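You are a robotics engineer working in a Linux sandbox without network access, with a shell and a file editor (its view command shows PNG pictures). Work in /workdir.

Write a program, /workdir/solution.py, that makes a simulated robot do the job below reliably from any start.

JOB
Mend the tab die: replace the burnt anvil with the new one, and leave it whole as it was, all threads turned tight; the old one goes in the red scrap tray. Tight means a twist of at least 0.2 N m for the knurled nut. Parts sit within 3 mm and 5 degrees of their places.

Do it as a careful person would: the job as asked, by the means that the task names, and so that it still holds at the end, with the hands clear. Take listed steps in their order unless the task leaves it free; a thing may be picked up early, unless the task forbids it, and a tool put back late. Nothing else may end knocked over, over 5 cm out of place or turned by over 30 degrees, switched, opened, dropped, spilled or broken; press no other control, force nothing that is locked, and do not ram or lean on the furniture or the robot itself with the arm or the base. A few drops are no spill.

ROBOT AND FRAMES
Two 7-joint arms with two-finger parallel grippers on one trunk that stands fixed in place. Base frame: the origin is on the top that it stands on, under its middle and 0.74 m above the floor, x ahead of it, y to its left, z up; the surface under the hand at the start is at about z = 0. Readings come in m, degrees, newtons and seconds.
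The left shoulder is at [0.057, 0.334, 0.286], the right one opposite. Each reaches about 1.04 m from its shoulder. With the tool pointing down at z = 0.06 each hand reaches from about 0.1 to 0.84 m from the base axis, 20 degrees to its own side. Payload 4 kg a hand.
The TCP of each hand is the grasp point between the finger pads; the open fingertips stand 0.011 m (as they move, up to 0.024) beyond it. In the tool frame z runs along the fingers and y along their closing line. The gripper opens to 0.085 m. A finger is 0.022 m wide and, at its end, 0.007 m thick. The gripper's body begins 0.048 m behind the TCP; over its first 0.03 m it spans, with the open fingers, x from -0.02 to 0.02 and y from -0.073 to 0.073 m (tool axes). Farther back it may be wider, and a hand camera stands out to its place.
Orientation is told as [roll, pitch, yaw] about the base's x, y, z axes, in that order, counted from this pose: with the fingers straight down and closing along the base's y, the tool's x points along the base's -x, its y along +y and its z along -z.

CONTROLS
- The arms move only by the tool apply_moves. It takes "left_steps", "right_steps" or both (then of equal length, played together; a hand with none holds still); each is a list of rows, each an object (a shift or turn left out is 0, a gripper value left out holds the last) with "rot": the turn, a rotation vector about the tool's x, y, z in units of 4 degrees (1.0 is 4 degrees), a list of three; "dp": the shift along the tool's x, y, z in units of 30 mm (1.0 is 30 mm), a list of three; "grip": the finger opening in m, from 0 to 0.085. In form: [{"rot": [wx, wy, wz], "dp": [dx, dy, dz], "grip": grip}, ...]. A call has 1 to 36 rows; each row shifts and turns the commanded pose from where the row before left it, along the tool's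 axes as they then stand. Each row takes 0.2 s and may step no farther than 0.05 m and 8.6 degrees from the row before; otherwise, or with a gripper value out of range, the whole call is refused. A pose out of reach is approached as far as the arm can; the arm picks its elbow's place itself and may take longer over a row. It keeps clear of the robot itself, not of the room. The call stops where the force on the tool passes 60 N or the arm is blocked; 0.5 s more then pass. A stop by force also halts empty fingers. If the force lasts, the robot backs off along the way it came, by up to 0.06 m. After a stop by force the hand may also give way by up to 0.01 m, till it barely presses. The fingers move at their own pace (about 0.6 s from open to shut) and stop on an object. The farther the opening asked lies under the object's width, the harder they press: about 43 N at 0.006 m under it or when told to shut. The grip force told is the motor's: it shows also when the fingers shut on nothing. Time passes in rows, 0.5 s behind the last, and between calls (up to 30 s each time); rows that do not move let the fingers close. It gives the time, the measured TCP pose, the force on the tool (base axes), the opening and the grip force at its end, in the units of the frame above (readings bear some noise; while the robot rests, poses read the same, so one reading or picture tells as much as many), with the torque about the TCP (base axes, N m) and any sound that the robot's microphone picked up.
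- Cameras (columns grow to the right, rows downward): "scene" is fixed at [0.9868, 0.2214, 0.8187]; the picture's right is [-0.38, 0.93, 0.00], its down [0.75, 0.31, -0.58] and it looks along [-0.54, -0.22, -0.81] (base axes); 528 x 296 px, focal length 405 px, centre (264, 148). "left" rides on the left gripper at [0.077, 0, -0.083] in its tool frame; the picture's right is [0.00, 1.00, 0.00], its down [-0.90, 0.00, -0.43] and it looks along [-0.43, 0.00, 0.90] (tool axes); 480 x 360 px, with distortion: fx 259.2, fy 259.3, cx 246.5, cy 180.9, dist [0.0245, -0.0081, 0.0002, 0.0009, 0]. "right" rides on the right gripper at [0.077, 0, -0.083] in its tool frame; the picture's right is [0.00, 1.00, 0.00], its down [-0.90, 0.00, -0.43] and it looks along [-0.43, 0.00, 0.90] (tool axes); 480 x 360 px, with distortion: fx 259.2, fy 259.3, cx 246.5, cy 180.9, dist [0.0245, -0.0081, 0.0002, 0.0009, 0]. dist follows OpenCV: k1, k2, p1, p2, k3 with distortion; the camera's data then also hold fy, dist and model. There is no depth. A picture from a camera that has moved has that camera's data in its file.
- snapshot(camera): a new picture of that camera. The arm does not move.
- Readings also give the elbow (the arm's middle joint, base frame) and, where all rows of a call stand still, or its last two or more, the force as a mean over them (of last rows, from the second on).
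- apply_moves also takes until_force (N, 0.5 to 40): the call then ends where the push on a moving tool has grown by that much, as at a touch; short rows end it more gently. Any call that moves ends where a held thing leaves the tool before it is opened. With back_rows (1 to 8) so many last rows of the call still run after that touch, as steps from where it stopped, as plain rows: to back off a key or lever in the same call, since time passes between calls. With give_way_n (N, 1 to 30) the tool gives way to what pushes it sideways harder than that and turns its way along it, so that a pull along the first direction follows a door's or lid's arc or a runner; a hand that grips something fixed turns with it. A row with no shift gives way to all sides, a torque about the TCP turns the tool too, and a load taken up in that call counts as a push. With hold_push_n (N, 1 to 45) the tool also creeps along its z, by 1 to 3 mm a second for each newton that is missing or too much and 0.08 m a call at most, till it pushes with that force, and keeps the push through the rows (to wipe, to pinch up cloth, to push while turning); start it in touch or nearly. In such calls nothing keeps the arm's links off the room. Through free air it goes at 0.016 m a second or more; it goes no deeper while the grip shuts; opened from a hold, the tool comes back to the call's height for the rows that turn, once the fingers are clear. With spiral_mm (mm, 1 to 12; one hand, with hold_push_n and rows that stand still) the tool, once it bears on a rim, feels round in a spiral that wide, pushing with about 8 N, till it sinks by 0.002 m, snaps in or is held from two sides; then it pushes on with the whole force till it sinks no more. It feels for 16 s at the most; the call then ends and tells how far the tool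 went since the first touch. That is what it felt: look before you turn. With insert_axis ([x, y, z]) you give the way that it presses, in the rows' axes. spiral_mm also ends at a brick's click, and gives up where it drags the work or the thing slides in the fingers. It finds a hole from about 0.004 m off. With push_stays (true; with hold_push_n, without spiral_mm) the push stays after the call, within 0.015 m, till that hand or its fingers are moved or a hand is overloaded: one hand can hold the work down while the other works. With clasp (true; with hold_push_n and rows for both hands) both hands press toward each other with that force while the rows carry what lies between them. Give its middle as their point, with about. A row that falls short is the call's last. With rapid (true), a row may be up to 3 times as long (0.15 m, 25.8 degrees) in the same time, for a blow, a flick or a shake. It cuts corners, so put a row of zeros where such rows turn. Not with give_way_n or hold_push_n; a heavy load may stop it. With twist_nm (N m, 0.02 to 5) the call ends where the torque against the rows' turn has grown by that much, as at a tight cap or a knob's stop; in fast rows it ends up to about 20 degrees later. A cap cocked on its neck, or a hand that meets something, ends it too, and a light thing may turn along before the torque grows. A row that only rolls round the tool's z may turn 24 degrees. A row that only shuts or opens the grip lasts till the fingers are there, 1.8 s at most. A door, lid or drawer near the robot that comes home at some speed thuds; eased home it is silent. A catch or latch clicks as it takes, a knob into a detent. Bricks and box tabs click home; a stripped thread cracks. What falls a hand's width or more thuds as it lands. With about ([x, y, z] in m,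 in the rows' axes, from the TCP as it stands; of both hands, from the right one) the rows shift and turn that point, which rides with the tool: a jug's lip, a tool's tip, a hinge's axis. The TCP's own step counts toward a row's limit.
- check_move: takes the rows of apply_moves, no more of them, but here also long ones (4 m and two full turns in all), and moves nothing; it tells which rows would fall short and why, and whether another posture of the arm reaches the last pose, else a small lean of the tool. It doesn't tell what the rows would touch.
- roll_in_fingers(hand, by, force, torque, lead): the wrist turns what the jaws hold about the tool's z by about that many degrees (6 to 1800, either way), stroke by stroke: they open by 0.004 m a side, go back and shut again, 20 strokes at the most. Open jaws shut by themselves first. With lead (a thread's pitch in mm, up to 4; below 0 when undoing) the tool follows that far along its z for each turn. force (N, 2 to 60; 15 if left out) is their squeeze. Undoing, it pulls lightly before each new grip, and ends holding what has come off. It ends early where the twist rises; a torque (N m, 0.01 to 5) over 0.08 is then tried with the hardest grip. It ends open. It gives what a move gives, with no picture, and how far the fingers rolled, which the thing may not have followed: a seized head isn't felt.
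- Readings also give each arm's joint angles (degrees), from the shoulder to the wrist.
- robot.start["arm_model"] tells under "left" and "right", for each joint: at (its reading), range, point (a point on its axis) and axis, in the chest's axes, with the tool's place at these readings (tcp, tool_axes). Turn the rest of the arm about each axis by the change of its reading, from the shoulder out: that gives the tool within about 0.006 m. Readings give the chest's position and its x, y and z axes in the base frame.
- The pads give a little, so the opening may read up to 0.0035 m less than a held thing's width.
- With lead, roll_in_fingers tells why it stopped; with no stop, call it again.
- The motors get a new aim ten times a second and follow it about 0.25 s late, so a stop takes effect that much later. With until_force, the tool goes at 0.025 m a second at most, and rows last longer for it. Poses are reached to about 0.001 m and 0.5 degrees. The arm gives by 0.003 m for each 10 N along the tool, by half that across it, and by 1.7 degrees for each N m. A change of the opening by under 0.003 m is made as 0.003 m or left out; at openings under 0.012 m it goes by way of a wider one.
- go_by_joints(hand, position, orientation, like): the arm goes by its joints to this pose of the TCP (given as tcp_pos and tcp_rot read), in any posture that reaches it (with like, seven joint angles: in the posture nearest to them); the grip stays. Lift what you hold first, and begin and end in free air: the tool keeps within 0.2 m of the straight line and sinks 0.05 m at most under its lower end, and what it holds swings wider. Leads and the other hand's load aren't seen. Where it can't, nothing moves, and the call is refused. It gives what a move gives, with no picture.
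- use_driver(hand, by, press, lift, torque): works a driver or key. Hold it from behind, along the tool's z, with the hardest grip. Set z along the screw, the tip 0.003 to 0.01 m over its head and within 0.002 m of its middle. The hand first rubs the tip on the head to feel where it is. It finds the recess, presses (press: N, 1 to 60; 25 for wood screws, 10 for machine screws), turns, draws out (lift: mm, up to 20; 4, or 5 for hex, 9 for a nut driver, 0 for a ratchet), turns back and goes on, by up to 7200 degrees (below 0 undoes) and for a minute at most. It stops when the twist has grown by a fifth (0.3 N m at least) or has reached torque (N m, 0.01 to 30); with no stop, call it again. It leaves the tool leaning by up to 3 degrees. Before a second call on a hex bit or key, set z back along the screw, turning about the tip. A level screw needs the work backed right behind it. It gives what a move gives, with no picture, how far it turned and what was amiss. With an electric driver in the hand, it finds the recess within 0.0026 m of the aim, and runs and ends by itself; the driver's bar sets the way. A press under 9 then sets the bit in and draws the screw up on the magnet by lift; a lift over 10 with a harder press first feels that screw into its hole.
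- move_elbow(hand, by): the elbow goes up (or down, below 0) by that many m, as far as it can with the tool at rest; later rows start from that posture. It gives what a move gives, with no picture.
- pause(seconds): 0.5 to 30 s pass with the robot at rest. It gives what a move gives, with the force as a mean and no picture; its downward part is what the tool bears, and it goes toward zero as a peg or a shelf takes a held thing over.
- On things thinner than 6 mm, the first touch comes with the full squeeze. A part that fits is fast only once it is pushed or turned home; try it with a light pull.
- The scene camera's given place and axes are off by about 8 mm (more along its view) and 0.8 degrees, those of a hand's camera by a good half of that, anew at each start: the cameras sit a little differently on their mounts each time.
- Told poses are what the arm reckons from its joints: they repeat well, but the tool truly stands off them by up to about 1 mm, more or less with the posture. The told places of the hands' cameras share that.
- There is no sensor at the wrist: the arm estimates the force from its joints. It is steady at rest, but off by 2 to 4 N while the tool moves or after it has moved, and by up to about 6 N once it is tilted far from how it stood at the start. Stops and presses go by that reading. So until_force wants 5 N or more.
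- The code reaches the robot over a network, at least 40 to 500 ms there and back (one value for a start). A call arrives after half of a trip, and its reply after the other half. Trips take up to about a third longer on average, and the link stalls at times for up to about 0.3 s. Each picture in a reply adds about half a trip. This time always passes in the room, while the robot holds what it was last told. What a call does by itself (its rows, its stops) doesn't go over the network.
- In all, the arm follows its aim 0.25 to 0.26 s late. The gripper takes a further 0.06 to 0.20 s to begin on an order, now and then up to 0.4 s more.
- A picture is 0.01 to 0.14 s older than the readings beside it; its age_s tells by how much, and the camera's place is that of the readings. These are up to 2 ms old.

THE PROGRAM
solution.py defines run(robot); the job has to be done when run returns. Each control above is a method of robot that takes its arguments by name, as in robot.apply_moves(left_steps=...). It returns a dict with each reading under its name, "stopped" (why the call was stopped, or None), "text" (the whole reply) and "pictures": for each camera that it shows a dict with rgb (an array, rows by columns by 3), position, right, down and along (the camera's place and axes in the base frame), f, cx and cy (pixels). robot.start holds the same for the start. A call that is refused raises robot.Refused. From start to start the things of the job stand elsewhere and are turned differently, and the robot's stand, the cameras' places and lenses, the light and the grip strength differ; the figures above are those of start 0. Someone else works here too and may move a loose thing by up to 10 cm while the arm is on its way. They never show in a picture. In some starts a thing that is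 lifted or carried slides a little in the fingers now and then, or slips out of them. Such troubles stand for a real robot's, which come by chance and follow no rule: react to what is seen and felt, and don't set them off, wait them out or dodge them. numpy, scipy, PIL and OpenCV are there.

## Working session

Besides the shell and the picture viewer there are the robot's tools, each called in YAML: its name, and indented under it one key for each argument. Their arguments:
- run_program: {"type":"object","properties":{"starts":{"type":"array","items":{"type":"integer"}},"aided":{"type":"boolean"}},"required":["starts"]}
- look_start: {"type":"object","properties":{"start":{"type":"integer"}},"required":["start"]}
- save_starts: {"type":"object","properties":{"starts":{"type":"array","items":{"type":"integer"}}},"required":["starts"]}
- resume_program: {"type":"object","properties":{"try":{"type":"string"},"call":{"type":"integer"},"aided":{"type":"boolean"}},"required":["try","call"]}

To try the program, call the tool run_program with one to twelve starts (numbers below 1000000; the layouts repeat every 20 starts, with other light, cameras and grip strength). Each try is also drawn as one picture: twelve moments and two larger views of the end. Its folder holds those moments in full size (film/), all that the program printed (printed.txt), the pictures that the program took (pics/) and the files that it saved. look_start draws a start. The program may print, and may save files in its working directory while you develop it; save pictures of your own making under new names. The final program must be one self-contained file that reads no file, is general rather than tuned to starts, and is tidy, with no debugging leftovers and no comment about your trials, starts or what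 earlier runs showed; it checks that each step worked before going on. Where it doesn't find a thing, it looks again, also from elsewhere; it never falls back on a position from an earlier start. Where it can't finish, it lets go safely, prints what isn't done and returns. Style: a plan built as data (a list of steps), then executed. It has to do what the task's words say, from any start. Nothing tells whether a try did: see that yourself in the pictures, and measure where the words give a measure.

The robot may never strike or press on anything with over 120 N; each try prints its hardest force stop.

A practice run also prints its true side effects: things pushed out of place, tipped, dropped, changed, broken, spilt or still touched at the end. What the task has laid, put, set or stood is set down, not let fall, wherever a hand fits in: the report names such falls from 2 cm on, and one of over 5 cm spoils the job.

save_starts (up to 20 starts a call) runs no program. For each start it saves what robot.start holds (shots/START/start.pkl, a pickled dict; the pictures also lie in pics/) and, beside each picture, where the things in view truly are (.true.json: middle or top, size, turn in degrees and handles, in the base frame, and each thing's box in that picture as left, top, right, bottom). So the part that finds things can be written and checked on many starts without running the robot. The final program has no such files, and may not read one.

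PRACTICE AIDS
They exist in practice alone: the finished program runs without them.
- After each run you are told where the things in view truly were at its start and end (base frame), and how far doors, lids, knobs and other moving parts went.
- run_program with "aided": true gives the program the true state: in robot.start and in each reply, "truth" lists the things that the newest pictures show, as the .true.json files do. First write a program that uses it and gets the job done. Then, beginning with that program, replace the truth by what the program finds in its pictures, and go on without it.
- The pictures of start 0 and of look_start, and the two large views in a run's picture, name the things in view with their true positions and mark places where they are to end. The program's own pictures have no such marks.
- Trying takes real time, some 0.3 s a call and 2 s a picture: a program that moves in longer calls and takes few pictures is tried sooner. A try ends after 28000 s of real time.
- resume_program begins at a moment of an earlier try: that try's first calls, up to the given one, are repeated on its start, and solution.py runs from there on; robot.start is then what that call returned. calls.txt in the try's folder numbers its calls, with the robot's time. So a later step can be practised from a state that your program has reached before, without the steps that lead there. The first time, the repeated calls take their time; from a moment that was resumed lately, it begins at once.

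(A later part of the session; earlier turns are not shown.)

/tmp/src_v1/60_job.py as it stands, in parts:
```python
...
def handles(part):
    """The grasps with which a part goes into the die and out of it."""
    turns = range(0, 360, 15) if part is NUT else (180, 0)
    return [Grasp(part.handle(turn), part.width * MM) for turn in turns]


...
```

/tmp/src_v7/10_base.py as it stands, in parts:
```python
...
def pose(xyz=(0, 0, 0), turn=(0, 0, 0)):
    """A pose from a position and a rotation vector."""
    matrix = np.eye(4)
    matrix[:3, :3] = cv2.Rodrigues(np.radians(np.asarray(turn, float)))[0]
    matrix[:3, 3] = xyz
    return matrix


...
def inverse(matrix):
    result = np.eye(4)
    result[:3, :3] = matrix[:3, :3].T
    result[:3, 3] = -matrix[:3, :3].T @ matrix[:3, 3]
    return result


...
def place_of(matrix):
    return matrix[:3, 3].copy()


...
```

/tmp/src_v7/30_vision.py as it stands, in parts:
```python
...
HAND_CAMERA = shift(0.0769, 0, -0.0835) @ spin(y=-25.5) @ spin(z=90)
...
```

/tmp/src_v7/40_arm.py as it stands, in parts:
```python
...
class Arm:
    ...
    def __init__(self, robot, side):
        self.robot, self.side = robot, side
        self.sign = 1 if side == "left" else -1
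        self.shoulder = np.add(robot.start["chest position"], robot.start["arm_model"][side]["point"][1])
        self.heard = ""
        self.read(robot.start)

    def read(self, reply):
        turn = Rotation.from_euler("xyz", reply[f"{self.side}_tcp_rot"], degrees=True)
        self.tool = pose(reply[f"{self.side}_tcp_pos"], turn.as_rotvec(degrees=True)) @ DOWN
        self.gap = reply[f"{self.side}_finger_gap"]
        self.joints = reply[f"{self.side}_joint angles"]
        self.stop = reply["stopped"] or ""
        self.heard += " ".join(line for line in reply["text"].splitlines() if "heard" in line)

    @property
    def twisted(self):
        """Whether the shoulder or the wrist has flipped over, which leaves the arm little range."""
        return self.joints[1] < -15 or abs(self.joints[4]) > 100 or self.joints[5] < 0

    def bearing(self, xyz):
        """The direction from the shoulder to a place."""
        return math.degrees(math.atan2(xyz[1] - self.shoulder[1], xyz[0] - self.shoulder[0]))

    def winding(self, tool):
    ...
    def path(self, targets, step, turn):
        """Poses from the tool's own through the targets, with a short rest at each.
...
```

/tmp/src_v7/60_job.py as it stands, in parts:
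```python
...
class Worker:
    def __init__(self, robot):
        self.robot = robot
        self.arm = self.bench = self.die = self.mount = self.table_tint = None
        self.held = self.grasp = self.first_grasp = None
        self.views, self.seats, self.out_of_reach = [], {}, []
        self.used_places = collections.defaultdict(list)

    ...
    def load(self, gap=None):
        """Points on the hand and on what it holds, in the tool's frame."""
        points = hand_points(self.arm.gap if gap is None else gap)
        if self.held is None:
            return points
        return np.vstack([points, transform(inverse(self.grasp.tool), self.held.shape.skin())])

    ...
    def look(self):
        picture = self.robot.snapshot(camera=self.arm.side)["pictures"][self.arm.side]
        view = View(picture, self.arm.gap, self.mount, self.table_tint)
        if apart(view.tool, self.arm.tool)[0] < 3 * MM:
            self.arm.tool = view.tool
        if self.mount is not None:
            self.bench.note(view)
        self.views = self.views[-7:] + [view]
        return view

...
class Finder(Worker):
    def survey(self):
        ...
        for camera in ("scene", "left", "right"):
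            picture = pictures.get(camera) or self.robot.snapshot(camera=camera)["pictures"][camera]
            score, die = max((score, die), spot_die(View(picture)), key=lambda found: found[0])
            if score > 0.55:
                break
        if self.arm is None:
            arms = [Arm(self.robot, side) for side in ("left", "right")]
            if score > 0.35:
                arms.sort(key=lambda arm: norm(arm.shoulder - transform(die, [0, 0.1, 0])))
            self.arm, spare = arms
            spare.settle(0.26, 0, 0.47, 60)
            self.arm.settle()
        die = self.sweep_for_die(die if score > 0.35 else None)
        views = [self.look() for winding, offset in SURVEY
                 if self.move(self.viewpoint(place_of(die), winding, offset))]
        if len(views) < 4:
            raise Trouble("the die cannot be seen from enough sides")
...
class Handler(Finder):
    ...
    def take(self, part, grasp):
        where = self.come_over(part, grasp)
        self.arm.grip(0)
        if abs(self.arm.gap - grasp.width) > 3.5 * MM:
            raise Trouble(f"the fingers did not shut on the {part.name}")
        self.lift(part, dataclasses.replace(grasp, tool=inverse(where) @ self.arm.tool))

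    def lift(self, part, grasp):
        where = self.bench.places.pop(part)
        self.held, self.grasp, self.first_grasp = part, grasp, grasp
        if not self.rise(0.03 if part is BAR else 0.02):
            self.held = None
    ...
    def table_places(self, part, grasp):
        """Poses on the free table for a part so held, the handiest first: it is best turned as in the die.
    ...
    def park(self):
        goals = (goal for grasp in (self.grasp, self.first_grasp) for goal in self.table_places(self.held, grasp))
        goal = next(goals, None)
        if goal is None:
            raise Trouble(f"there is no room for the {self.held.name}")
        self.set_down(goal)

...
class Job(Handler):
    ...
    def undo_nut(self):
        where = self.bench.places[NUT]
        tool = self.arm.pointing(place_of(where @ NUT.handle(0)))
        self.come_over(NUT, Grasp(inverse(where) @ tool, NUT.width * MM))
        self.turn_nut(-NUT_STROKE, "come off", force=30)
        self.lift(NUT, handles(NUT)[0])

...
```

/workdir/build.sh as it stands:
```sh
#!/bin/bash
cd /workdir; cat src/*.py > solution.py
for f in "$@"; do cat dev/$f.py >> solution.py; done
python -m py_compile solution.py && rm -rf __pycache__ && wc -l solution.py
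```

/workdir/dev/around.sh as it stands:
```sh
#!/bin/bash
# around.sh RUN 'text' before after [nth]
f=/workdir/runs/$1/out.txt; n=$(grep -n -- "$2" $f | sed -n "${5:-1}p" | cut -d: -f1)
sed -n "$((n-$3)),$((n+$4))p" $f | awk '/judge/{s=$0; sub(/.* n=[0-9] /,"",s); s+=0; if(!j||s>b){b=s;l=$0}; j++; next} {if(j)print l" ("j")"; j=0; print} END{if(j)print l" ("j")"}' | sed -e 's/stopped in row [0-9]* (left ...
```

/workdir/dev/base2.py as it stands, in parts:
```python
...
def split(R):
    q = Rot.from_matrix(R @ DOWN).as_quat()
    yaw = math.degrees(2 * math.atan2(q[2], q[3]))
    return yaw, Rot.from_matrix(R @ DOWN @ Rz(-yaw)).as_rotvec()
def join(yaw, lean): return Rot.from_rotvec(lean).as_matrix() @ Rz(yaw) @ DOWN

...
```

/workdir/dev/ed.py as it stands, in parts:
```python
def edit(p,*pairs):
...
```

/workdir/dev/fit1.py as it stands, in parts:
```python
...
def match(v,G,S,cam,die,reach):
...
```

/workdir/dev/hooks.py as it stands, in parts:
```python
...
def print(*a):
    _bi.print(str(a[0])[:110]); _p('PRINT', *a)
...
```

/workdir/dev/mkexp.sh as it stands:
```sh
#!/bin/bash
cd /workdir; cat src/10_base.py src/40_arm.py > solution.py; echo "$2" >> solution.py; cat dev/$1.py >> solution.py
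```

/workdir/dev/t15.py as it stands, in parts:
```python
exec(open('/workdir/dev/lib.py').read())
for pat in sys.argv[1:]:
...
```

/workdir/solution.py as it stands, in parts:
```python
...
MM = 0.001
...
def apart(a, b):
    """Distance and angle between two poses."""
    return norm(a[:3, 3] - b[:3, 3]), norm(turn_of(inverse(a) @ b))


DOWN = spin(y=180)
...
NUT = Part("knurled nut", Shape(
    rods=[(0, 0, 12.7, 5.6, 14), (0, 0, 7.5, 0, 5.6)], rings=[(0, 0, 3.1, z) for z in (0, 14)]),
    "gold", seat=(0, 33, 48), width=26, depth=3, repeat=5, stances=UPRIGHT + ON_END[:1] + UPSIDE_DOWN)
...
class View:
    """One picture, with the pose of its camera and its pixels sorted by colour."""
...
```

```bash
cd /workdir && cat > /tmp/m2.py <<'E'
import pickle,sys,glob,re,numpy as np
src=''.join(open(f).read() for f in sorted(glob.glob('/workdir/src/*.py')))
exec(src)
np.set_printoptions(suppress=True,precision=2,linewidth=200)
for run in sys.argv[1:]:
    log=pickle.load(open(f'runs/{run}/log.pkl','rb')); last=None; D=[]
    for l in open(f'runs/{run}/out.txt'):
        m=re.match(r'\s+#\d+ (apply|go_by|roll_).*?\[([-\d. ]+)\] \[([-\d. ]+)\] F',l)
        if m: last=np.array(m.group(2).split(),float)
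        m=re.match(r'\s+#\d+ picture (\d+)',l)
        if m and last is not None:
            p=log[int(m.group(1))]['pic']
            axes=np.stack([p[k] for k in ('right','down','along')],1)
            t=pose(p['position'],Rotation.from_matrix(axes).as_rotvec(degrees=True))@inverse(HAND_CAMERA)
            D.append(place_of(t)*1000-last)
    D=np.array(D); print(run,len(D),'mean',D.mean(0),'std',D.std(0),'first7',D[:7].mean(0),'max dev',np.abs(D-D.mean(0)).max(0))
E
python /tmp/m2.py 038_start2104 038_start2116 032_start1060 032_start1061 032_start1063 032_start1064 032_start1066 032_start1070
```

```text
038_start2104 144 mean [ 0.69  1.39 -3.28] std [0.79 0.58 0.18] first7 [ 0.79  1.25 -3.21] max dev [2.78 1.5  1.02]
038_start2116 16 mean [ 0.96  1.39 -0.86] std [0.13 0.18 0.16] first7 [ 0.93  1.41 -0.86] max dev [0.23 0.38 0.33]
032_start1060 94 mean [ 0.46 -0.26 -0.17] std [0.16 0.17 0.2 ] first7 [ 0.33 -0.23 -0.19] max dev [0.49 0.46 0.59]
032_start1061 70 mean [0.49 0.08 0.02] std [0.16 0.16 0.16] first7 [ 0.54 -0.01  0.05] max dev [0.38 0.44 0.55]
032_start1063 69 mean [-0.37 -0.02 -0.08] std [0.17 0.15 0.16] first7 [-0.43 -0.07 -0.11] max dev [0.58 0.4  0.56]
032_start1064 72 mean [-0.19 -0.47  0.12] std [0.16 0.16 0.19] first7 [-0.24 -0.38  0.19] max dev [0.45 0.4  0.57]
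032_start1066 69 mean [ 0.27  0.39 -0.08] std [0.16 0.15 0.18] first7 [ 0.24  0.36 -0.18] max dev [0.44 0.39 0.56]
032_start1070 75 mean [-0.4   0.17  0.07] std [0.16 0.14 0.2 ] first7 [-0.44  0.21  0.01] max dev [0.39 0.27 0.57]
```

```bash
cd /workdir && cat > /tmp/e.py <<'E'
import sys; sys.path.insert(0,'/workdir/dev')
from ed import edit
edit('src/40_arm.py',
('''        self.heard = ""
        self.read(robot.start)
''','''        self.heard, self.offset, self.offsets = "", np.zeros(3), []
        self.read(robot.start)
'''),
('''self.tool = pose(reply[f"{self.side}_tcp_pos"], turn.as_rotvec(degrees=True)) @ DOWN''',
 '''self.tool = pose(self.offset + reply[f"{self.side}_tcp_pos"], turn.as_rotvec(degrees=True)) @ DOWN'''),
('''    @property
    def twisted(self):''','''    def align(self, reply, tool):
        """Go by the tool's pose that comes with a picture, and shift later readings to agree with it."""
        self.offsets.append(place_of(tool) - reply[f"{self.side}_tcp_pos"])
        self.tool, self.offset = tool, np.median(self.offsets, 0)

    @property
    def twisted(self):'''))
edit('src/60_job.py',
('self.held = self.grasp = self.first_grasp = None','self.held = self.grasp = self.planned_grasp = None'),
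('''        picture = self.robot.snapshot(camera=self.arm.side)["pictures"][self.arm.side]
        view = View(picture, self.arm.gap, self.mount, self.table_tint)
        if apart(view.tool, self.arm.tool)[0] < 3 * MM:
            self.arm.tool = view.tool
''','''        reply = self.robot.snapshot(camera=self.arm.side)
        view = View(reply["pictures"][self.arm.side], self.arm.gap, self.mount, self.table_tint)
        self.arm.align(reply, view.tool)
'''),
('''        self.lift(part, dataclasses.replace(grasp, tool=inverse(where) @ self.arm.tool))

    def lift(self, part, grasp):
        where = self.bench.places.pop(part)
        self.held, self.grasp, self.first_grasp = part, grasp, grasp
''','''        self.lift(part, dataclasses.replace(grasp, tool=inverse(where) @ self.arm.tool), grasp)

    def lift(self, part, grasp, planned_grasp):
        where = self.bench.places.pop(part)
        self.held, self.grasp, self.planned_grasp = part, grasp, planned_grasp
'''),
('''        goals = (goal for grasp in (self.grasp, self.first_grasp) for goal in self.table_places(self.held, grasp))
        goal = next(goals, None)
''','''        goal = next(self.table_places(self.held, self.planned_grasp), None)
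'''),
('''        self.lift(NUT, handles(NUT)[0])''','''        grasp = handles(NUT)[0]
        self.lift(NUT, grasp, grasp)'''))
E
python /tmp/e.py; grep -n first_grasp -r src dev; ./build.sh hooks && sed -i 's/arms.sort(key=lambda arm: norm(arm.shoulder - transform(die, \[0, 0.1, 0\])))/arms.reverse()/' solution.py; grep -n "arms.reverse" solution.py
```

```text
1812 solution.py
1243:                arms.reverse()
```

run_program:
  starts: [2104,2116]
  aided: true

```text
start 2104: the program ran to its end; ended at 31 s after 24 calls; force stops 0; side effects: none; picture: runs/039_start2104/film.png
truly, at the start (base frame, m): anvil middle [0.511, 0.025, 0.038], turned -180.0 degrees; new anvil middle [0.42, -0.092, 0.007], turned 163.0 degrees; keeper plate middle [0.5, 0.041, 0.044], turned -180.0 degrees; upper die shoe middle [0.5, 0.013, 0.073], turned -180.0 degrees; knurled nut middle [0.5, 0.058, 0.055], turned -180.0 degrees; stop bar middle [0.5, 0.007, 0.096], turned 180.0 degrees; burnt anvil middle [0.489, 0.025, 0.038], turned -180.0 degrees; red scrap tray top [0.715, -0.03, 0.004], turned -177.0 degrees; die leaflet middle [0.51, -0.277, 0.133], turned 179.0 degrees; anvil holder middle [0.467, -0.128, 0.005], turned 168.0 degrees
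truly, at the end (base frame, m): anvil middle [0.511, 0.025, 0.038], turned -180.0 degrees; new anvil middle [0.42, -0.092, 0.007], turned 163.0 degrees; keeper plate middle [0.5, 0.041, 0.044], turned -180.0 degrees; upper die shoe middle [0.5, 0.013, 0.073], turned -180.0 degrees; knurled nut middle [0.5, 0.058, 0.055], turned -180.0 degrees; stop bar middle [0.5, 0.007, 0.096], turned 180.0 degrees; burnt anvil middle [0.489, 0.025, 0.038], turned -180.0 degrees; red scrap tray top [0.715, -0.03, 0.004], turned -177.0 degrees; anvil holder middle [0.467, -0.128, 0.005], turned 168.0 degrees; scrap tray middle [0.715, -0.03, 0.015], turned -177.0 degrees; die leaflet middle [0.51, -0.277, 0.133], turned 179.0 degrees
CRASH KeyError('right_tcp_pos')
find the die: 'right_tcp_pos'
CRASH KeyError('right_tcp_pos')
find the die: 'right_tcp_pos'
CRASH KeyError('right_tcp_pos')
find the die: 'right_tcp_pos'
CRASH KeyError('right_tcp_pos')
find the die: 'right_tcp_pos'
CRASH KeyError('right_tcp_pos')
find the die: 'right_tcp_pos'
CRASH KeyError('right_tcp_pos')
find the die: 'right_tcp_pos'
CRASH KeyError('right_tcp_pos')
find the die: 'right_tcp_pos'
Not done: find the die; find the new anvil; find the scrap tray; take off the stop bar; take off the upper sho

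start 2116: the program ran to its end; ended at 31 s after 24 calls; force stops 0; side effects: none; picture: runs/039_start2116/film.png
truly, at the start (base frame, m): new anvil middle [0.45, -0.146, 0.014], turned -9.0 degrees; keeper plate middle [0.55, 0.041, 0.044], turned -180.0 degrees; upper die shoe middle [0.55, 0.013, 0.073], turned -180.0 degrees; knurled nut middle [0.55, 0.058, 0.055], turned -180.0 degrees; stop bar middle [0.55, 0.007, 0.096], turned 180.0 degrees; red scrap tray top [0.765, -0.03, 0.004], turned -177.0 degrees; die leaflet middle [0.598, -0.332, 0.133], turned -173.0 degrees; anvil holder middle [0.4, -0.065, 0.005], turned 180.0 degrees
truly, at the end (base frame, m): new anvil middle [0.45, -0.146, 0.014], turned -9.0 degrees; keeper plate middle [0.55, 0.041, 0.044], turned -180.0 degrees; upper die shoe middle [0.55, 0.013, 0.073], turned -180.0 degrees; knurled nut middle [0.55, 0.058, 0.055], turned -180.0 degrees; stop bar middle [0.55, 0.007, 0.096], turned 180.0 degrees; red scrap tray top [0.765, -0.03, 0.004], turned -177.0 degrees; anvil holder middle [0.4, -0.065, 0.005], turned 180.0 degrees; scrap tray middle [0.765, -0.03, 0.015], turned -177.0 degrees; die leaflet middle [0.598, -0.332, 0.133], turned -173.0 degrees
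CRASH KeyError('right_tcp_pos')
find the die: 'right_tcp_pos'
CRASH KeyError('right_tcp_pos')
find the die: 'right_tcp_pos'
CRASH KeyError('right_tcp_pos')
find the die: 'right_tcp_pos'
CRASH KeyError('right_tcp_pos')
find the die: 'right_tcp_pos'
CRASH KeyError('right_tcp_pos')
find the die: 'right_tcp_pos'
CRASH KeyError('right_tcp_pos')
find the die: 'right_tcp_pos'
CRASH KeyError('right_tcp_pos')
find the die: 'right_tcp_pos'
Not done: find the die; find the new anvil; find the scrap tray; take off the stop bar; take off the upper sho
```

```bash
cd /workdir && cat > /tmp/e.py <<'E'
import sys; sys.path.insert(0,'/workdir/dev')
from ed import edit
edit('src/40_arm.py',
('''        self.tool = pose(self.offset + reply[f"{self.side}_tcp_pos"], turn.as_rotvec(degrees=True)) @ DOWN''',
 '''        self.reading = np.array(reply[f"{self.side}_tcp_pos"])
        self.tool = pose(self.reading + self.offset, turn.as_rotvec(degrees=True)) @ DOWN'''),
('def align(self, reply, tool):','def align(self, tool):'),
('place_of(tool) - reply[f"{self.side}_tcp_pos"]','place_of(tool) - self.reading'))
edit('src/60_job.py',
('''        reply = self.robot.snapshot(camera=self.arm.side)
        view = View(reply["pictures"][self.arm.side], self.arm.gap, self.mount, self.table_tint)
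        self.arm.align(reply, view.tool)
''','''        picture = self.robot.snapshot(camera=self.arm.side)["pictures"][self.arm.side]
        view = View(picture, self.arm.gap, self.mount, self.table_tint)
        self.arm.align(view.tool)
'''))
E
python /tmp/e.py; ./build.sh hooks && sed -i 's/arms.sort(key=lambda arm: norm(arm.shoulder - transform(die, \[0, 0.1, 0\])))/arms.reverse()/' solution.py; grep -n "arms.reverse" solution.py
```

```text
1813 solution.py
1244:                arms.reverse()
```

run_program:
  starts: [2104,2116]
  aided: true

```text
start 2104: the program ran to its end; ended at 879 s after 287 calls; force stops 0; side effects: none; picture: runs/040_start2104/film.png
truly, at the start (base frame, m): anvil middle [0.511, 0.025, 0.038], turned -180.0 degrees; new anvil middle [0.42, -0.092, 0.007], turned 163.0 degrees; keeper plate middle [0.5, 0.041, 0.044], turned -180.0 degrees; upper die shoe middle [0.5, 0.013, 0.073], turned -180.0 degrees; knurled nut middle [0.5, 0.058, 0.055], turned -180.0 degrees; stop bar middle [0.5, 0.007, 0.096], turned 180.0 degrees; burnt anvil middle [0.489, 0.025, 0.038], turned -180.0 degrees; red scrap tray top [0.715, -0.03, 0.004], turned -177.0 degrees; die leaflet middle [0.51, -0.277, 0.133], turned 179.0 degrees; anvil holder middle [0.467, -0.128, 0.005], turned 168.0 degrees
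truly, at the end (base frame, m): anvil middle [0.511, 0.025, 0.038], turned -180.0 degrees; new anvil middle [0.489, 0.025, 0.038], turned 180.0 degrees; keeper plate middle [0.5, 0.041, 0.044], turned 180.0 degrees; upper die shoe middle [0.5, 0.013, 0.073], turned 180.0 degrees; knurled nut middle [0.5, 0.058, 0.055], turned -48.0 degrees; stop bar middle [0.5, 0.007, 0.096], turned -180.0 degrees; burnt anvil middle [0.714, -0.029, 0.018], turned -155.0 degrees; red scrap tray top [0.715, -0.03, 0.004], turned -177.0 degrees; anvil holder middle [0.467, -0.128, 0.005], turned 168.0 degrees; scrap tray middle [0.715, -0.03, 0.015], turned -177.0 degrees; die leaflet middle [0.51, -0.277, 0.133], turned 179.0 degrees
The die is mended.

start 2116: the program ran to its end; ended at 807 s after 261 calls; force stops 0; side effects: none; picture: runs/040_start2116/film.png
truly, at the start (base frame, m): new anvil middle [0.45, -0.146, 0.014], turned -9.0 degrees; keeper plate middle [0.55, 0.041, 0.044], turned -180.0 degrees; upper die shoe middle [0.55, 0.013, 0.073], turned -180.0 degrees; knurled nut middle [0.55, 0.058, 0.055], turned -180.0 degrees; stop bar middle [0.55, 0.007, 0.096], turned 180.0 degrees; red scrap tray top [0.765, -0.03, 0.004], turned -177.0 degrees; die leaflet middle [0.598, -0.332, 0.133], turned -173.0 degrees; anvil holder middle [0.4, -0.065, 0.005], turned 180.0 degrees
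truly, at the end (base frame, m): new anvil middle [0.54, 0.025, 0.038], turned 0.0 degrees; keeper plate middle [0.551, 0.041, 0.044], turned -180.0 degrees; upper die shoe middle [0.55, 0.013, 0.073], turned -180.0 degrees; knurled nut middle [0.55, 0.058, 0.055], turned -57.0 degrees; stop bar middle [0.55, 0.007, 0.096], turned 180.0 degrees; burnt anvil middle [0.768, -0.031, 0.018], turned -157.0 degrees; red scrap tray top [0.765, -0.03, 0.004], turned -177.0 degrees; anvil holder middle [0.4, -0.065, 0.005], turned 180.0 degrees; scrap tray middle [0.765, -0.03, 0.015], turned -177.0 degrees; die leaflet middle [0.598, -0.332, 0.133], turned -173.0 degrees
The die is mended.
```

```bash
cd /workdir && rm -rf /tmp/src_v8 && cp -r src /tmp/src_v8 && ./build.sh && awk 'length>120' solution.py | wc -l; python -m pyflakes solution.py 2>&1 | head; python - <<'E'
import ast,re,collections
s=open('/workdir/solution.py').read(); t=ast.parse(s)
names=[n.name for n in ast.walk(t) if isinstance(n,(ast.FunctionDef,ast.ClassDef))]
names+=[x.id for n in t.body if isinstance(n,ast.Assign) for tg in n.targets for x in ast.walk(tg) if isinstance(x,ast.Name)]
names+=[a.asname or a.name for n in t.body if isinstance(n,(ast.Import,ast.ImportFrom)) for a in n.names]
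names+=[n.attr for n in ast.walk(t) if isinstance(n,ast.Attribute) and isinstance(n.ctx,ast.Store)]
print([n for n in set(names) if len(re.findall(r'\b'+n+r'\b',s))<2])
E
grep -n -i -E "truth|open\(|pickle|debug|trial|start [0-9]|TODO|imwrite" solution.py; grep -c "" solution.py; for r in 040_start2104 040_start2116; do grep -E "PRINT|FEEL" runs/$r/out.txt | tr '\n' ';' | tr -s ' '; echo; done
```

```text
1748 solution.py
0
python3.13: No module named pyflakes
['run']
1748
 FEEL left 0.4; FEEL left -0.0; FEEL left 0.0; FEEL left -0.1; FEEL left 0.0; FEEL left -1.4; FEEL left 0.0; FEEL left -0.4; FEEL left 0.0; FEEL left 0.3; FEEL left 0.0; FEEL left -6.4; FEEL left -0.8; FEEL left -1.1; FEEL left 0.0; FEEL left -0.0; FEEL left 0.0; FEEL left 6.4; FEEL left 0.0; FEEL left 0.2; FEEL left 0.0; FEEL left 0.8;PRINT The die is mended.;
 FEEL left 0.0; FEEL left -0.3; FEEL left 0.0; FEEL left 0.6; FEEL left 0.0; FEEL left -0.5; FEEL left 0.0; FEEL left 0.8; FEEL left 0.0; FEEL left 0.1; FEEL left 0.0; FEEL left -0.3; FEEL left 0.0; FEEL left 0.1; FEEL left 0.0; FEEL left 5.2; FEEL left 0.0; FEEL left 0.8; FEEL left 0.0; FEEL left 1.1;PRINT The die is mended.;
```

```bash
cd /workdir && W=220 dev/around.sh 040_start2104 'FEEL left -6.4' 22 12
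```

```text
 #132 picture 34
 judge scrap tray xyZ n=1 0.66 moved 0.6 0.2 err [-1.2 2.5 0. ] yaw -0.0 tilt 0.0/0 (1)
STEP set the new anvil in its pocket cpu 15
 #133 [426. -92.9 130.4] [ 0.2 0.1 159.9] F [ 1.9 0.4 -0.2] 0.0851 J 29 -4 48 -49 
 #134 picture 35
 judge new anvil xyZ n=1 0.83 moved 0.1 0.0 err [1.5 1.7 0. ] yaw 0.3 tilt 90.0/90 (1)
 #135 check right hand would fall short: row 17, 18 (row 17: the arm would meet the robot's body; short by 0.004 m and 7.0 degrees; another posture of the arm rea
 #136 check every row is in reach
 #137 [411.6 -89.8 50.3] [ 0.2 -29.6 -17. ] F [1.3 0.5 1.3] 0.0364 J 38 80 32 34 
 #138 picture 36
 judge new anvil xyZ n=1 0.72 moved 0.4 0.0 err [1.2 1.8 0. ] yaw 0.3 tilt 90.0/90 (1)
 #139 [409.1 -87.5 50.3] [ -0.1 -30. -16.8] F [ 1. -0.1 0.4] 0.0364 J 38 79 33 34 
 #140 {'until_force': 10} [411.4 -89.8 30.9] [ -0.1 -30. -16.3] F [0.1 0. 0.1] 0.0364 J 41 85 32 28 
 FEEL left 0.0
 #141 [411.4 -89.7 31.1] [ -0.1 -30. -16.3] F [0. 0.1 0.3] 0.02 J 41 86 32 28 
 #142 [411.4 -89.6 51.7] [ -0.1 -30. -16.4] F [ 0.9 -0.2 -0.4] 0.02 J 38 80 33 34 
 #143 [321.3 265.9 65.6] [ 0.8 60.1 -134.2] F [ 1.7 -1. 1.4] 0.02 J 66 140 73 -141 
 #144 [320.9 265.5 51.2] [ 0.8 60.1 -134.2] F [ 0.9 -0.2 0.7] 0.02 J 67 141 74 -142 
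 #145 picture 37
 GRASP new anvil slide [-0. 0. 5.4] [-0. 0. -0.] err [ 3.4 4.2 -6. ] yaw 0.1 tilt 0.4/0
 #146 [316.3 261.8 51.7] [ -0.5 59.7 -135.3] F [2. 0.2 0. ] 0.02 J 67 141 74 -142 
 #147 {'until_force': 8} [317.7 263.7 22.9] [ -0.2 60.2 -135. ] F [ 0.8 -0.2 1.8] 0.02 J 71 144 76 -144 stopped in row 18 (right hand): the force on the tool changed by as much as was asked; the
 FEEL left -6.4
 #148 [317.7 263.6 22.7] [ -0.2 60.2 -135. ] F [ 1. -0.1 1.4] 0.0356 J 71 144 76 -144 
 #149 [317.5 263.5 57.4] [ -0.2 60.2 -135. ] F [ 0.7 -0.7 1.3] 0.0356 J 67 141 75 -142 
 #150 [316.5 263.1 443.3] [ -0.2 60.2 -135. ] F [ 0.8 -1.2 2. ] 0.0356 J 26 86 56 -86 
 #151 go_by {'position': [np.float64(0.4823), np.float64(-0.2848), 0.44], 'orientation': [0, 0, -170], 'like': [10, 15, 0, 70, 0, 100, 0]} [ 482.2 -285.1 440.3] [ -0.1 -0.2 -170.3] F [ 0.3 -0.8 0. ] 0.0356 J 16 0 101 4 
 #152 [352. 211. 337.9] [ 0.2 0.2 -139.2] F [0.3 0. 1. ] 0.0848 J 48 11 104 -24 right hand out of reach, approached as far as the arm can: row 14 (row 14: the arm would meet the other arm; short by 0.034 m and 2.0 degree
 #153 [425.2 -94.2 130.4] [ -0.1 -0.2 -167. ] F [ 1.3 0.9 -0.8] 0.0848 J 30 5 48 -24 
 #154 picture 38
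 judge new anvil xyZ n=1 0.00 moved 0.0 0.0 err [ 1.3 1.2 -0.3] yaw -0.0 tilt 0.0/0 (1)
 #155 [425.8 -92.9 131.2] [ 0.1 0.2 130.2] F [ 0.2 -0.6 1.1] 0.0848 J 29 -6 48 -77 
 #156 picture 39
 #157 [425.3 -94.7 129.9] [ 0.2 0.2 -79.8] F [ 0.7 -0.1 0.2] 0.0848 J 33 21 49 48 
 #158 picture 40
```

View /workdir/runs/040_start2104/film.png

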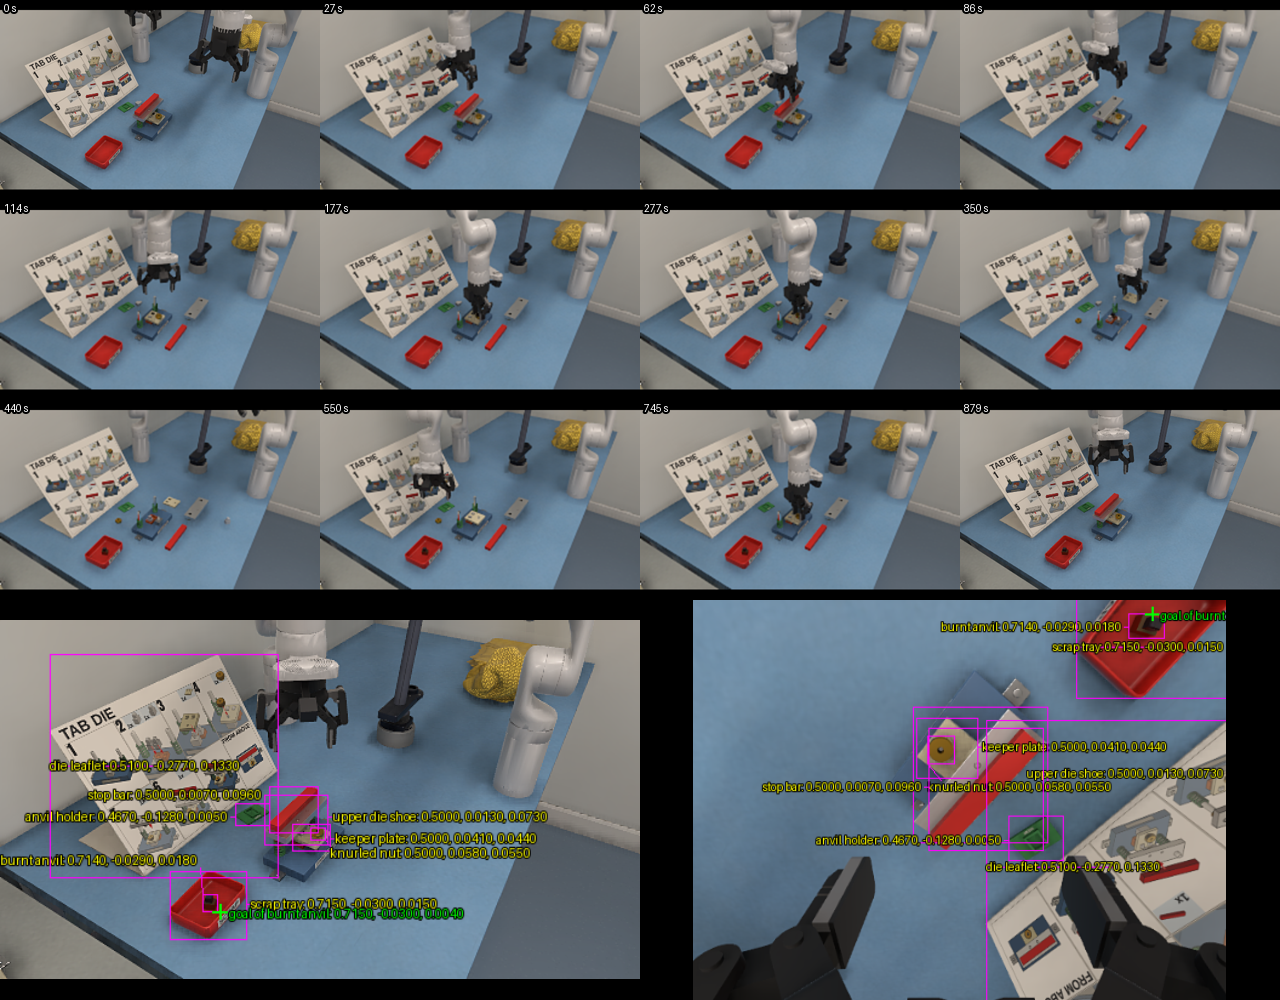

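run_program:
  starts: [3000,3001,3002,3003,3004,3005,3006,3007,3008,3009]

```text
start 3000: the program ran to its end; ended at 779 s after 261 calls; force stops 0; side effects: none; picture: runs/041_start3000/film.png
truly, at the start (base frame, m): new anvil middle [0.423, -0.079, 0.014], turned -96.0 degrees; keeper plate middle [0.5, 0.041, 0.044], turned -180.0 degrees; upper die shoe middle [0.5, 0.013, 0.073], turned -180.0 degrees; knurled nut middle [0.5, 0.058, 0.055], turned -180.0 degrees; stop bar middle [0.5, 0.007, 0.096], turned 180.0 degrees; red scrap tray top [0.715, -0.03, 0.004], turned -177.0 degrees; die leaflet middle [0.441, -0.297, 0.133], turned 165.0 degrees; anvil holder middle [0.35, -0.065, 0.005], turned 180.0 degrees
truly, at the end (base frame, m): keeper plate middle [0.5, 0.04, 0.044], turned -180.0 degrees; upper die shoe middle [0.5, 0.013, 0.073], turned 180.0 degrees; knurled nut middle [0.5, 0.058, 0.055], turned -70.0 degrees; stop bar middle [0.5, 0.007, 0.096], turned 180.0 degrees; burnt anvil middle [0.704, -0.025, 0.018], turned 116.0 degrees; red scrap tray top [0.715, -0.03, 0.004], turned -177.0 degrees; anvil holder middle [0.35, -0.065, 0.005], turned 180.0 degrees; scrap tray middle [0.715, -0.03, 0.015], turned -177.0 degrees; die leaflet middle [0.441, -0.297, 0.133], turned 165.0 degrees
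The die is mended.

start 3001: the program ran to its end; ended at 782 s after 261 calls; force stops 0; side effects: none; picture: runs/041_start3001/film.png
truly, at the start (base frame, m): anvil middle [0.511, 0.075, 0.038], turned -180.0 degrees; new anvil middle [0.587, 0.003, 0.014], turned 86.0 degrees; keeper plate middle [0.5, 0.091, 0.044], turned -180.0 degrees; upper die shoe middle [0.5, 0.063, 0.073], turned -180.0 degrees; knurled nut middle [0.5, 0.108, 0.055], turned -180.0 degrees; stop bar middle [0.5, 0.057, 0.096], turned 180.0 degrees; burnt anvil middle [0.489, 0.075, 0.038], turned -180.0 degrees; red scrap tray top [0.715, 0.02, 0.004], turned -177.0 degrees; anvil holder middle [0.35, -0.015, 0.005], turned 180.0 degrees; die leaflet middle [0.592, -0.294, 0.133], turned 179.0 degrees
truly, at the end (base frame, m): keeper plate middle [0.501, 0.09, 0.044], turned -180.0 degrees; upper die shoe middle [0.5, 0.063, 0.073], turned 180.0 degrees; knurled nut middle [0.5, 0.108, 0.055], turned -63.0 degrees; stop bar middle [0.5, 0.057, 0.096], turned 180.0 degrees; burnt anvil middle [0.717, 0.02, 0.018], turned 154.0 degrees; red scrap tray top [0.715, 0.02, 0.004], turned -177.0 degrees; anvil holder middle [0.35, -0.015, 0.005], turned 180.0 degrees; scrap tray middle [0.715, 0.02, 0.015], turned -177.0 degrees; die leaflet middle [0.592, -0.294, 0.133], turned 179.0 degrees
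The die is mended.

start 3002: the program ran to its end; ended at 840 s after 276 calls; force stops 0; side effects: none; picture: runs/041_start3002/film.png
truly, at the start (base frame, m): anvil middle [0.45, 0.343, 0.038], turned -135.0 degrees; new anvil middle [0.48, 0.451, 0.014], turned -115.0 degrees; keeper plate middle [0.431, 0.347, 0.044], turned -135.0 degrees; upper die shoe middle [0.45, 0.327, 0.073], turned -135.0 degrees; knurled nut middle [0.419, 0.359, 0.055], turned -135.0 degrees; stop bar middle [0.455, 0.323, 0.096], turned -135.0 degrees; burnt anvil middle [0.434, 0.328, 0.038], turned -135.0 degrees; red scrap tray top [0.633, 0.449, 0.004], turned -132.0 degrees; scrap tray middle [0.633, 0.449, 0.015], turned -132.0 degrees; anvil holder middle [0.4, 0.166, 0.005], turned -135.0 degrees; die leaflet middle [0.691, 0.107, 0.133], turned -150.0 degrees; yellow plug middle [0.765, 0.686, 0.007], turned 135.0 degrees; black plug middle [0.787, 0.638, 0.007], turned 135.0 degrees; red plug middle [0.82, 0.6, 0.007], turned 135.0 degrees
truly, at the end (base frame, m): keeper plate middle [0.431, 0.347, 0.044], turned -135.0 degrees; upper die shoe middle [0.451, 0.327, 0.073], turned -135.0 degrees; knurled nut middle [0.419, 0.359, 0.055], turned 0.0 degrees; stop bar middle [0.455, 0.323, 0.096], turned -135.0 degrees; burnt anvil middle [0.632, 0.448, 0.018], turned -169.0 degrees; red scrap tray top [0.633, 0.449, 0.004], turned -132.0 degrees; anvil holder middle [0.4, 0.166, 0.005], turned -135.0 degrees; scrap tray middle [0.633, 0.449, 0.015], turned -132.0 degrees; die leaflet middle [0.691, 0.107, 0.133], turned -150.0 degrees
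put back the upper shoe: the upper shoe slipped out of the fingers
The die is mended.

start 3003: the program ran to its end; ended at 905 s after 281 calls; force stops 0; side effects: none; picture: runs/041_start3003/film.png
truly, at the start (base frame, m): new anvil middle [0.474, -0.117, 0.014], turned 171.0 degrees; keeper plate middle [0.55, 0.091, 0.044], turned -180.0 degrees; upper die shoe middle [0.55, 0.063, 0.073], turned -180.0 degrees; knurled nut middle [0.55, 0.108, 0.055], turned -180.0 degrees; stop bar middle [0.55, 0.057, 0.096], turned 180.0 degrees; red scrap tray top [0.765, 0.02, 0.004], turned -177.0 degrees; die leaflet middle [0.524, -0.276, 0.133], turned 174.0 degrees; anvil holder middle [0.4, -0.015, 0.005], turned 180.0 degrees
truly, at the end (base frame, m): keeper plate middle [0.551, 0.09, 0.044], turned 0.0 degrees; upper die shoe middle [0.55, 0.063, 0.073], turned 180.0 degrees; knurled nut middle [0.55, 0.108, 0.055], turned -69.0 degrees; stop bar middle [0.55, 0.057, 0.096], turned 180.0 degrees; burnt anvil middle [0.767, 0.02, 0.018], turned 156.0 degrees; red scrap tray top [0.765, 0.02, 0.004], turned -177.0 degrees; anvil holder middle [0.4, -0.015, 0.005], turned 180.0 degrees; scrap tray middle [0.765, 0.02, 0.015], turned -177.0 degrees; die leaflet middle [0.524, -0.276, 0.133], turned 174.0 degrees
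take off the keeper plate: the keeper plate slipped out of the fingers
The die is mended.

start 3004: the program ran to its end; ended at 971 s after 312 calls; force stops 0; side effects: none; picture: runs/041_start3004/film.png
truly, at the start (base frame, m): new anvil middle [0.42, -0.092, 0.007], turned 163.0 degrees; keeper plate middle [0.5, 0.041, 0.044], turned -180.0 degrees; upper die shoe middle [0.5, 0.013, 0.073], turned -180.0 degrees; knurled nut middle [0.5, 0.058, 0.055], turned -180.0 degrees; stop bar middle [0.5, 0.007, 0.096], turned 180.0 degrees; red scrap tray top [0.715, -0.03, 0.004], turned -177.0 degrees; die leaflet middle [0.51, -0.277, 0.133], turned 179.0 degrees; anvil holder middle [0.467, -0.128, 0.005], turned 168.0 degrees; scrap tray middle [0.715, -0.03, 0.015], turned -177.0 degrees
truly, at the end (base frame, m): keeper plate middle [0.5, 0.04, 0.044], turned 0.0 degrees; upper die shoe middle [0.5, 0.013, 0.073], turned -180.0 degrees; knurled nut middle [0.5, 0.058, 0.055], turned -68.0 degrees; stop bar middle [0.5, 0.007, 0.096], turned 180.0 degrees; burnt anvil middle [0.705, -0.025, 0.018], turned 115.0 degrees; red scrap tray top [0.715, -0.03, 0.004], turned -177.0 degrees; anvil holder middle [0.467, -0.128, 0.005], turned 168.0 degrees; scrap tray middle [0.715, -0.03, 0.015], turned -177.0 degrees; die leaflet middle [0.51, -0.277, 0.133], turned 179.0 degrees
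take off the keeper plate: the keeper plate slipped out of the fingers
put back the upper shoe: the upper shoe slipped out of the fingers
The die is mended.

start 3005: the program ran to its end; ended at 784 s after 262 calls; force stops 0; side effects: none; picture: runs/041_start3005/film.png
truly, at the start (base frame, m): new anvil middle [0.435, 0.042, 0.014], turned -172.0 degrees; keeper plate middle [0.6, 0.091, 0.044], turned -180.0 degrees; upper die shoe middle [0.6, 0.063, 0.073], turned -180.0 degrees; knurled nut middle [0.6, 0.108, 0.055], turned -180.0 degrees; stop bar middle [0.6, 0.057, 0.096], turned 180.0 degrees; red scrap tray top [0.575, -0.053, 0.004], turned 161.0 degrees; die leaflet middle [0.54, -0.252, 0.133], turned -175.0 degrees; anvil holder middle [0.45, -0.015, 0.005], turned 180.0 degrees; scrap tray middle [0.575, -0.053, 0.015], turned 161.0 degrees
truly, at the end (base frame, m): anvil middle [0.611, 0.075, 0.038], turned -180.0 degrees; keeper plate middle [0.6, 0.09, 0.044], turned 180.0 degrees; upper die shoe middle [0.6, 0.063, 0.073], turned -180.0 degrees; knurled nut middle [0.6, 0.108, 0.055], turned -91.0 degrees; stop bar middle [0.6, 0.057, 0.096], turned 180.0 degrees; burnt anvil middle [0.574, -0.055, 0.018], turned 143.0 degrees; red scrap tray top [0.575, -0.053, 0.004], turned 161.0 degrees; scrap tray middle [0.575, -0.053, 0.015], turned 161.0 degrees; anvil holder middle [0.45, -0.015, 0.005], turned 180.0 degrees; die leaflet middle [0.54, -0.252, 0.133], turned -175.0 degrees
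The die is mended.

start 3006: the program ran to its end; ended at 817 s after 261 calls; force stops 0; side effects: none; picture: runs/041_start3006/film.png
truly, at the start (base frame, m): anvil middle [0.511, 0.025, 0.038], turned -180.0 degrees; new anvil middle [0.503, -0.114, 0.014], turned 77.0 degrees; keeper plate middle [0.5, 0.041, 0.044], turned -180.0 degrees; upper die shoe middle [0.5, 0.013, 0.073], turned -180.0 degrees; knurled nut middle [0.5, 0.058, 0.055], turned -180.0 degrees; stop bar middle [0.5, 0.007, 0.096], turned 180.0 degrees; burnt anvil middle [0.489, 0.025, 0.038], turned -180.0 degrees; red scrap tray top [0.715, -0.03, 0.004], turned -177.0 degrees; die leaflet middle [0.54, -0.299, 0.133], turned 174.0 degrees; anvil holder middle [0.35, -0.065, 0.005], turned 180.0 degrees
truly, at the end (base frame, m): keeper plate middle [0.501, 0.04, 0.044], turned -180.0 degrees; upper die shoe middle [0.5, 0.013, 0.073], turned -180.0 degrees; knurled nut middle [0.5, 0.058, 0.055], turned -57.0 degrees; stop bar middle [0.5, 0.007, 0.096], turned 180.0 degrees; burnt anvil middle [0.717, -0.031, 0.018], turned 151.0 degrees; red scrap tray top [0.715, -0.03, 0.004], turned -177.0 degrees; anvil holder middle [0.35, -0.065, 0.005], turned 180.0 degrees; scrap tray middle [0.715, -0.03, 0.015], turned -177.0 degrees; die leaflet middle [0.54, -0.299, 0.133], turned 174.0 degrees
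The die is mended.

start 3007: the program ran to its end; ended at 825 s after 275 calls; force stops 0; side effects: none; picture: runs/041_start3007/film.png
truly, at the start (base frame, m): new anvil middle [0.537, 0.209, 0.014], turned -6.0 degrees; keeper plate middle [0.6, 0.091, 0.044], turned -180.0 degrees; upper die shoe middle [0.6, 0.063, 0.073], turned -180.0 degrees; knurled nut middle [0.6, 0.108, 0.055], turned -180.0 degrees; stop bar middle [0.6, 0.057, 0.096], turned 180.0 degrees; red scrap tray top [0.815, 0.02, 0.004], turned -177.0 degrees; die leaflet middle [0.641, -0.211, 0.133], turned -179.0 degrees; anvil holder middle [0.45, -0.015, 0.005], turned 180.0 degrees
truly, at the end (base frame, m): keeper plate middle [0.6, 0.09, 0.044], turned 180.0 degrees; upper die shoe middle [0.6, 0.063, 0.073], turned 180.0 degrees; knurled nut middle [0.6, 0.108, 0.055], turned -85.0 degrees; stop bar middle [0.6, 0.057, 0.096], turned 180.0 degrees; burnt anvil middle [0.808, 0.025, 0.018], turned 88.0 degrees; red scrap tray top [0.815, 0.02, 0.004], turned -177.0 degrees; anvil holder middle [0.45, -0.015, 0.005], turned 180.0 degrees; scrap tray middle [0.815, 0.02, 0.015], turned -177.0 degrees; die leaflet middle [0.641, -0.211, 0.133], turned -179.0 degrees
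put back the keeper plate: the keeper plate slipped out of the fingers
The die is mended.

start 3008: the program ran to its end; ended at 806 s after 276 calls; force stops 0; side effects: none; picture: runs/041_start3008/film.png
truly, at the start (base frame, m): new anvil middle [0.468, 0.262, 0.014], turned -96.0 degrees; keeper plate middle [0.36, 0.276, 0.044], turned -135.0 degrees; upper die shoe middle [0.38, 0.257, 0.073], turned -135.0 degrees; knurled nut middle [0.348, 0.288, 0.055], turned -135.0 degrees; stop bar middle [0.384, 0.252, 0.096], turned -135.0 degrees; red scrap tray top [0.562, 0.378, 0.004], turned -132.0 degrees; die leaflet middle [0.582, -0.001, 0.133], turned -119.0 degrees; anvil holder middle [0.329, 0.095, 0.005], turned -135.0 degrees; yellow plug middle [0.694, 0.616, 0.007], turned 135.0 degrees; black plug middle [0.717, 0.568, 0.007], turned 135.0 degrees; scrap tray middle [0.562, 0.378, 0.015], turned -132.0 degrees; red plug middle [0.749, 0.529, 0.007], turned 135.0 degrees
truly, at the end (base frame, m): keeper plate middle [0.361, 0.276, 0.044], turned -135.0 degrees; upper die shoe middle [0.38, 0.257, 0.073], turned -135.0 degrees; knurled nut middle [0.348, 0.288, 0.055], turned -28.0 degrees; stop bar middle [0.384, 0.252, 0.096], turned -135.0 degrees; burnt anvil middle [0.562, 0.376, 0.018], turned -175.0 degrees; red scrap tray top [0.562, 0.378, 0.004], turned -132.0 degrees; anvil holder middle [0.329, 0.095, 0.005], turned -135.0 degrees; scrap tray middle [0.562, 0.378, 0.015], turned -132.0 degrees; die leaflet middle [0.582, -0.001, 0.133], turned -119.0 degrees
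The die is mended.

start 3009: the program ran to its end; ended at 1019 s after 269 calls; force stops 0; side effects: none; picture: runs/041_start3009/film.png
truly, at the start (base frame, m): anvil middle [0.344, 0.237, 0.038], turned -135.0 degrees; new anvil middle [0.418, 0.131, 0.014], turned 145.0 degrees; keeper plate middle [0.325, 0.241, 0.044], turned -135.0 degrees; upper die shoe middle [0.344, 0.221, 0.073], turned -135.0 degrees; knurled nut middle [0.313, 0.253, 0.055], turned -135.0 degrees; stop bar middle [0.349, 0.217, 0.096], turned -135.0 degrees; burnt anvil middle [0.328, 0.222, 0.038], turned -135.0 degrees; red scrap tray top [0.527, 0.343, 0.004], turned -132.0 degrees; die leaflet middle [0.529, -0.07, 0.133], turned -143.0 degrees; anvil holder middle [0.293, 0.06, 0.005], turned -135.0 degrees; scrap tray middle [0.527, 0.343, 0.015], turned -132.0 degrees; yellow plug middle [0.659, 0.58, 0.007], turned 135.0 degrees; black plug middle [0.681, 0.532, 0.007], turned 135.0 degrees
truly, at the end (base frame, m): keeper plate middle [0.325, 0.241, 0.044], turned -135.0 degrees; upper die shoe middle [0.345, 0.221, 0.073], turned -135.0 degrees; knurled nut middle [0.313, 0.253, 0.055], turned -5.0 degrees; stop bar middle [0.349, 0.217, 0.096], turned -135.0 degrees; burnt anvil middle [0.527, 0.341, 0.018], turned -180.0 degrees; red scrap tray top [0.527, 0.343, 0.004], turned -132.0 degrees; anvil holder middle [0.293, 0.06, 0.005], turned -135.0 degrees; scrap tray middle [0.527, 0.343, 0.015], turned -132.0 degrees; die leaflet middle [0.529, -0.07, 0.133], turned -143.0 degrees
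The die is mended.
```

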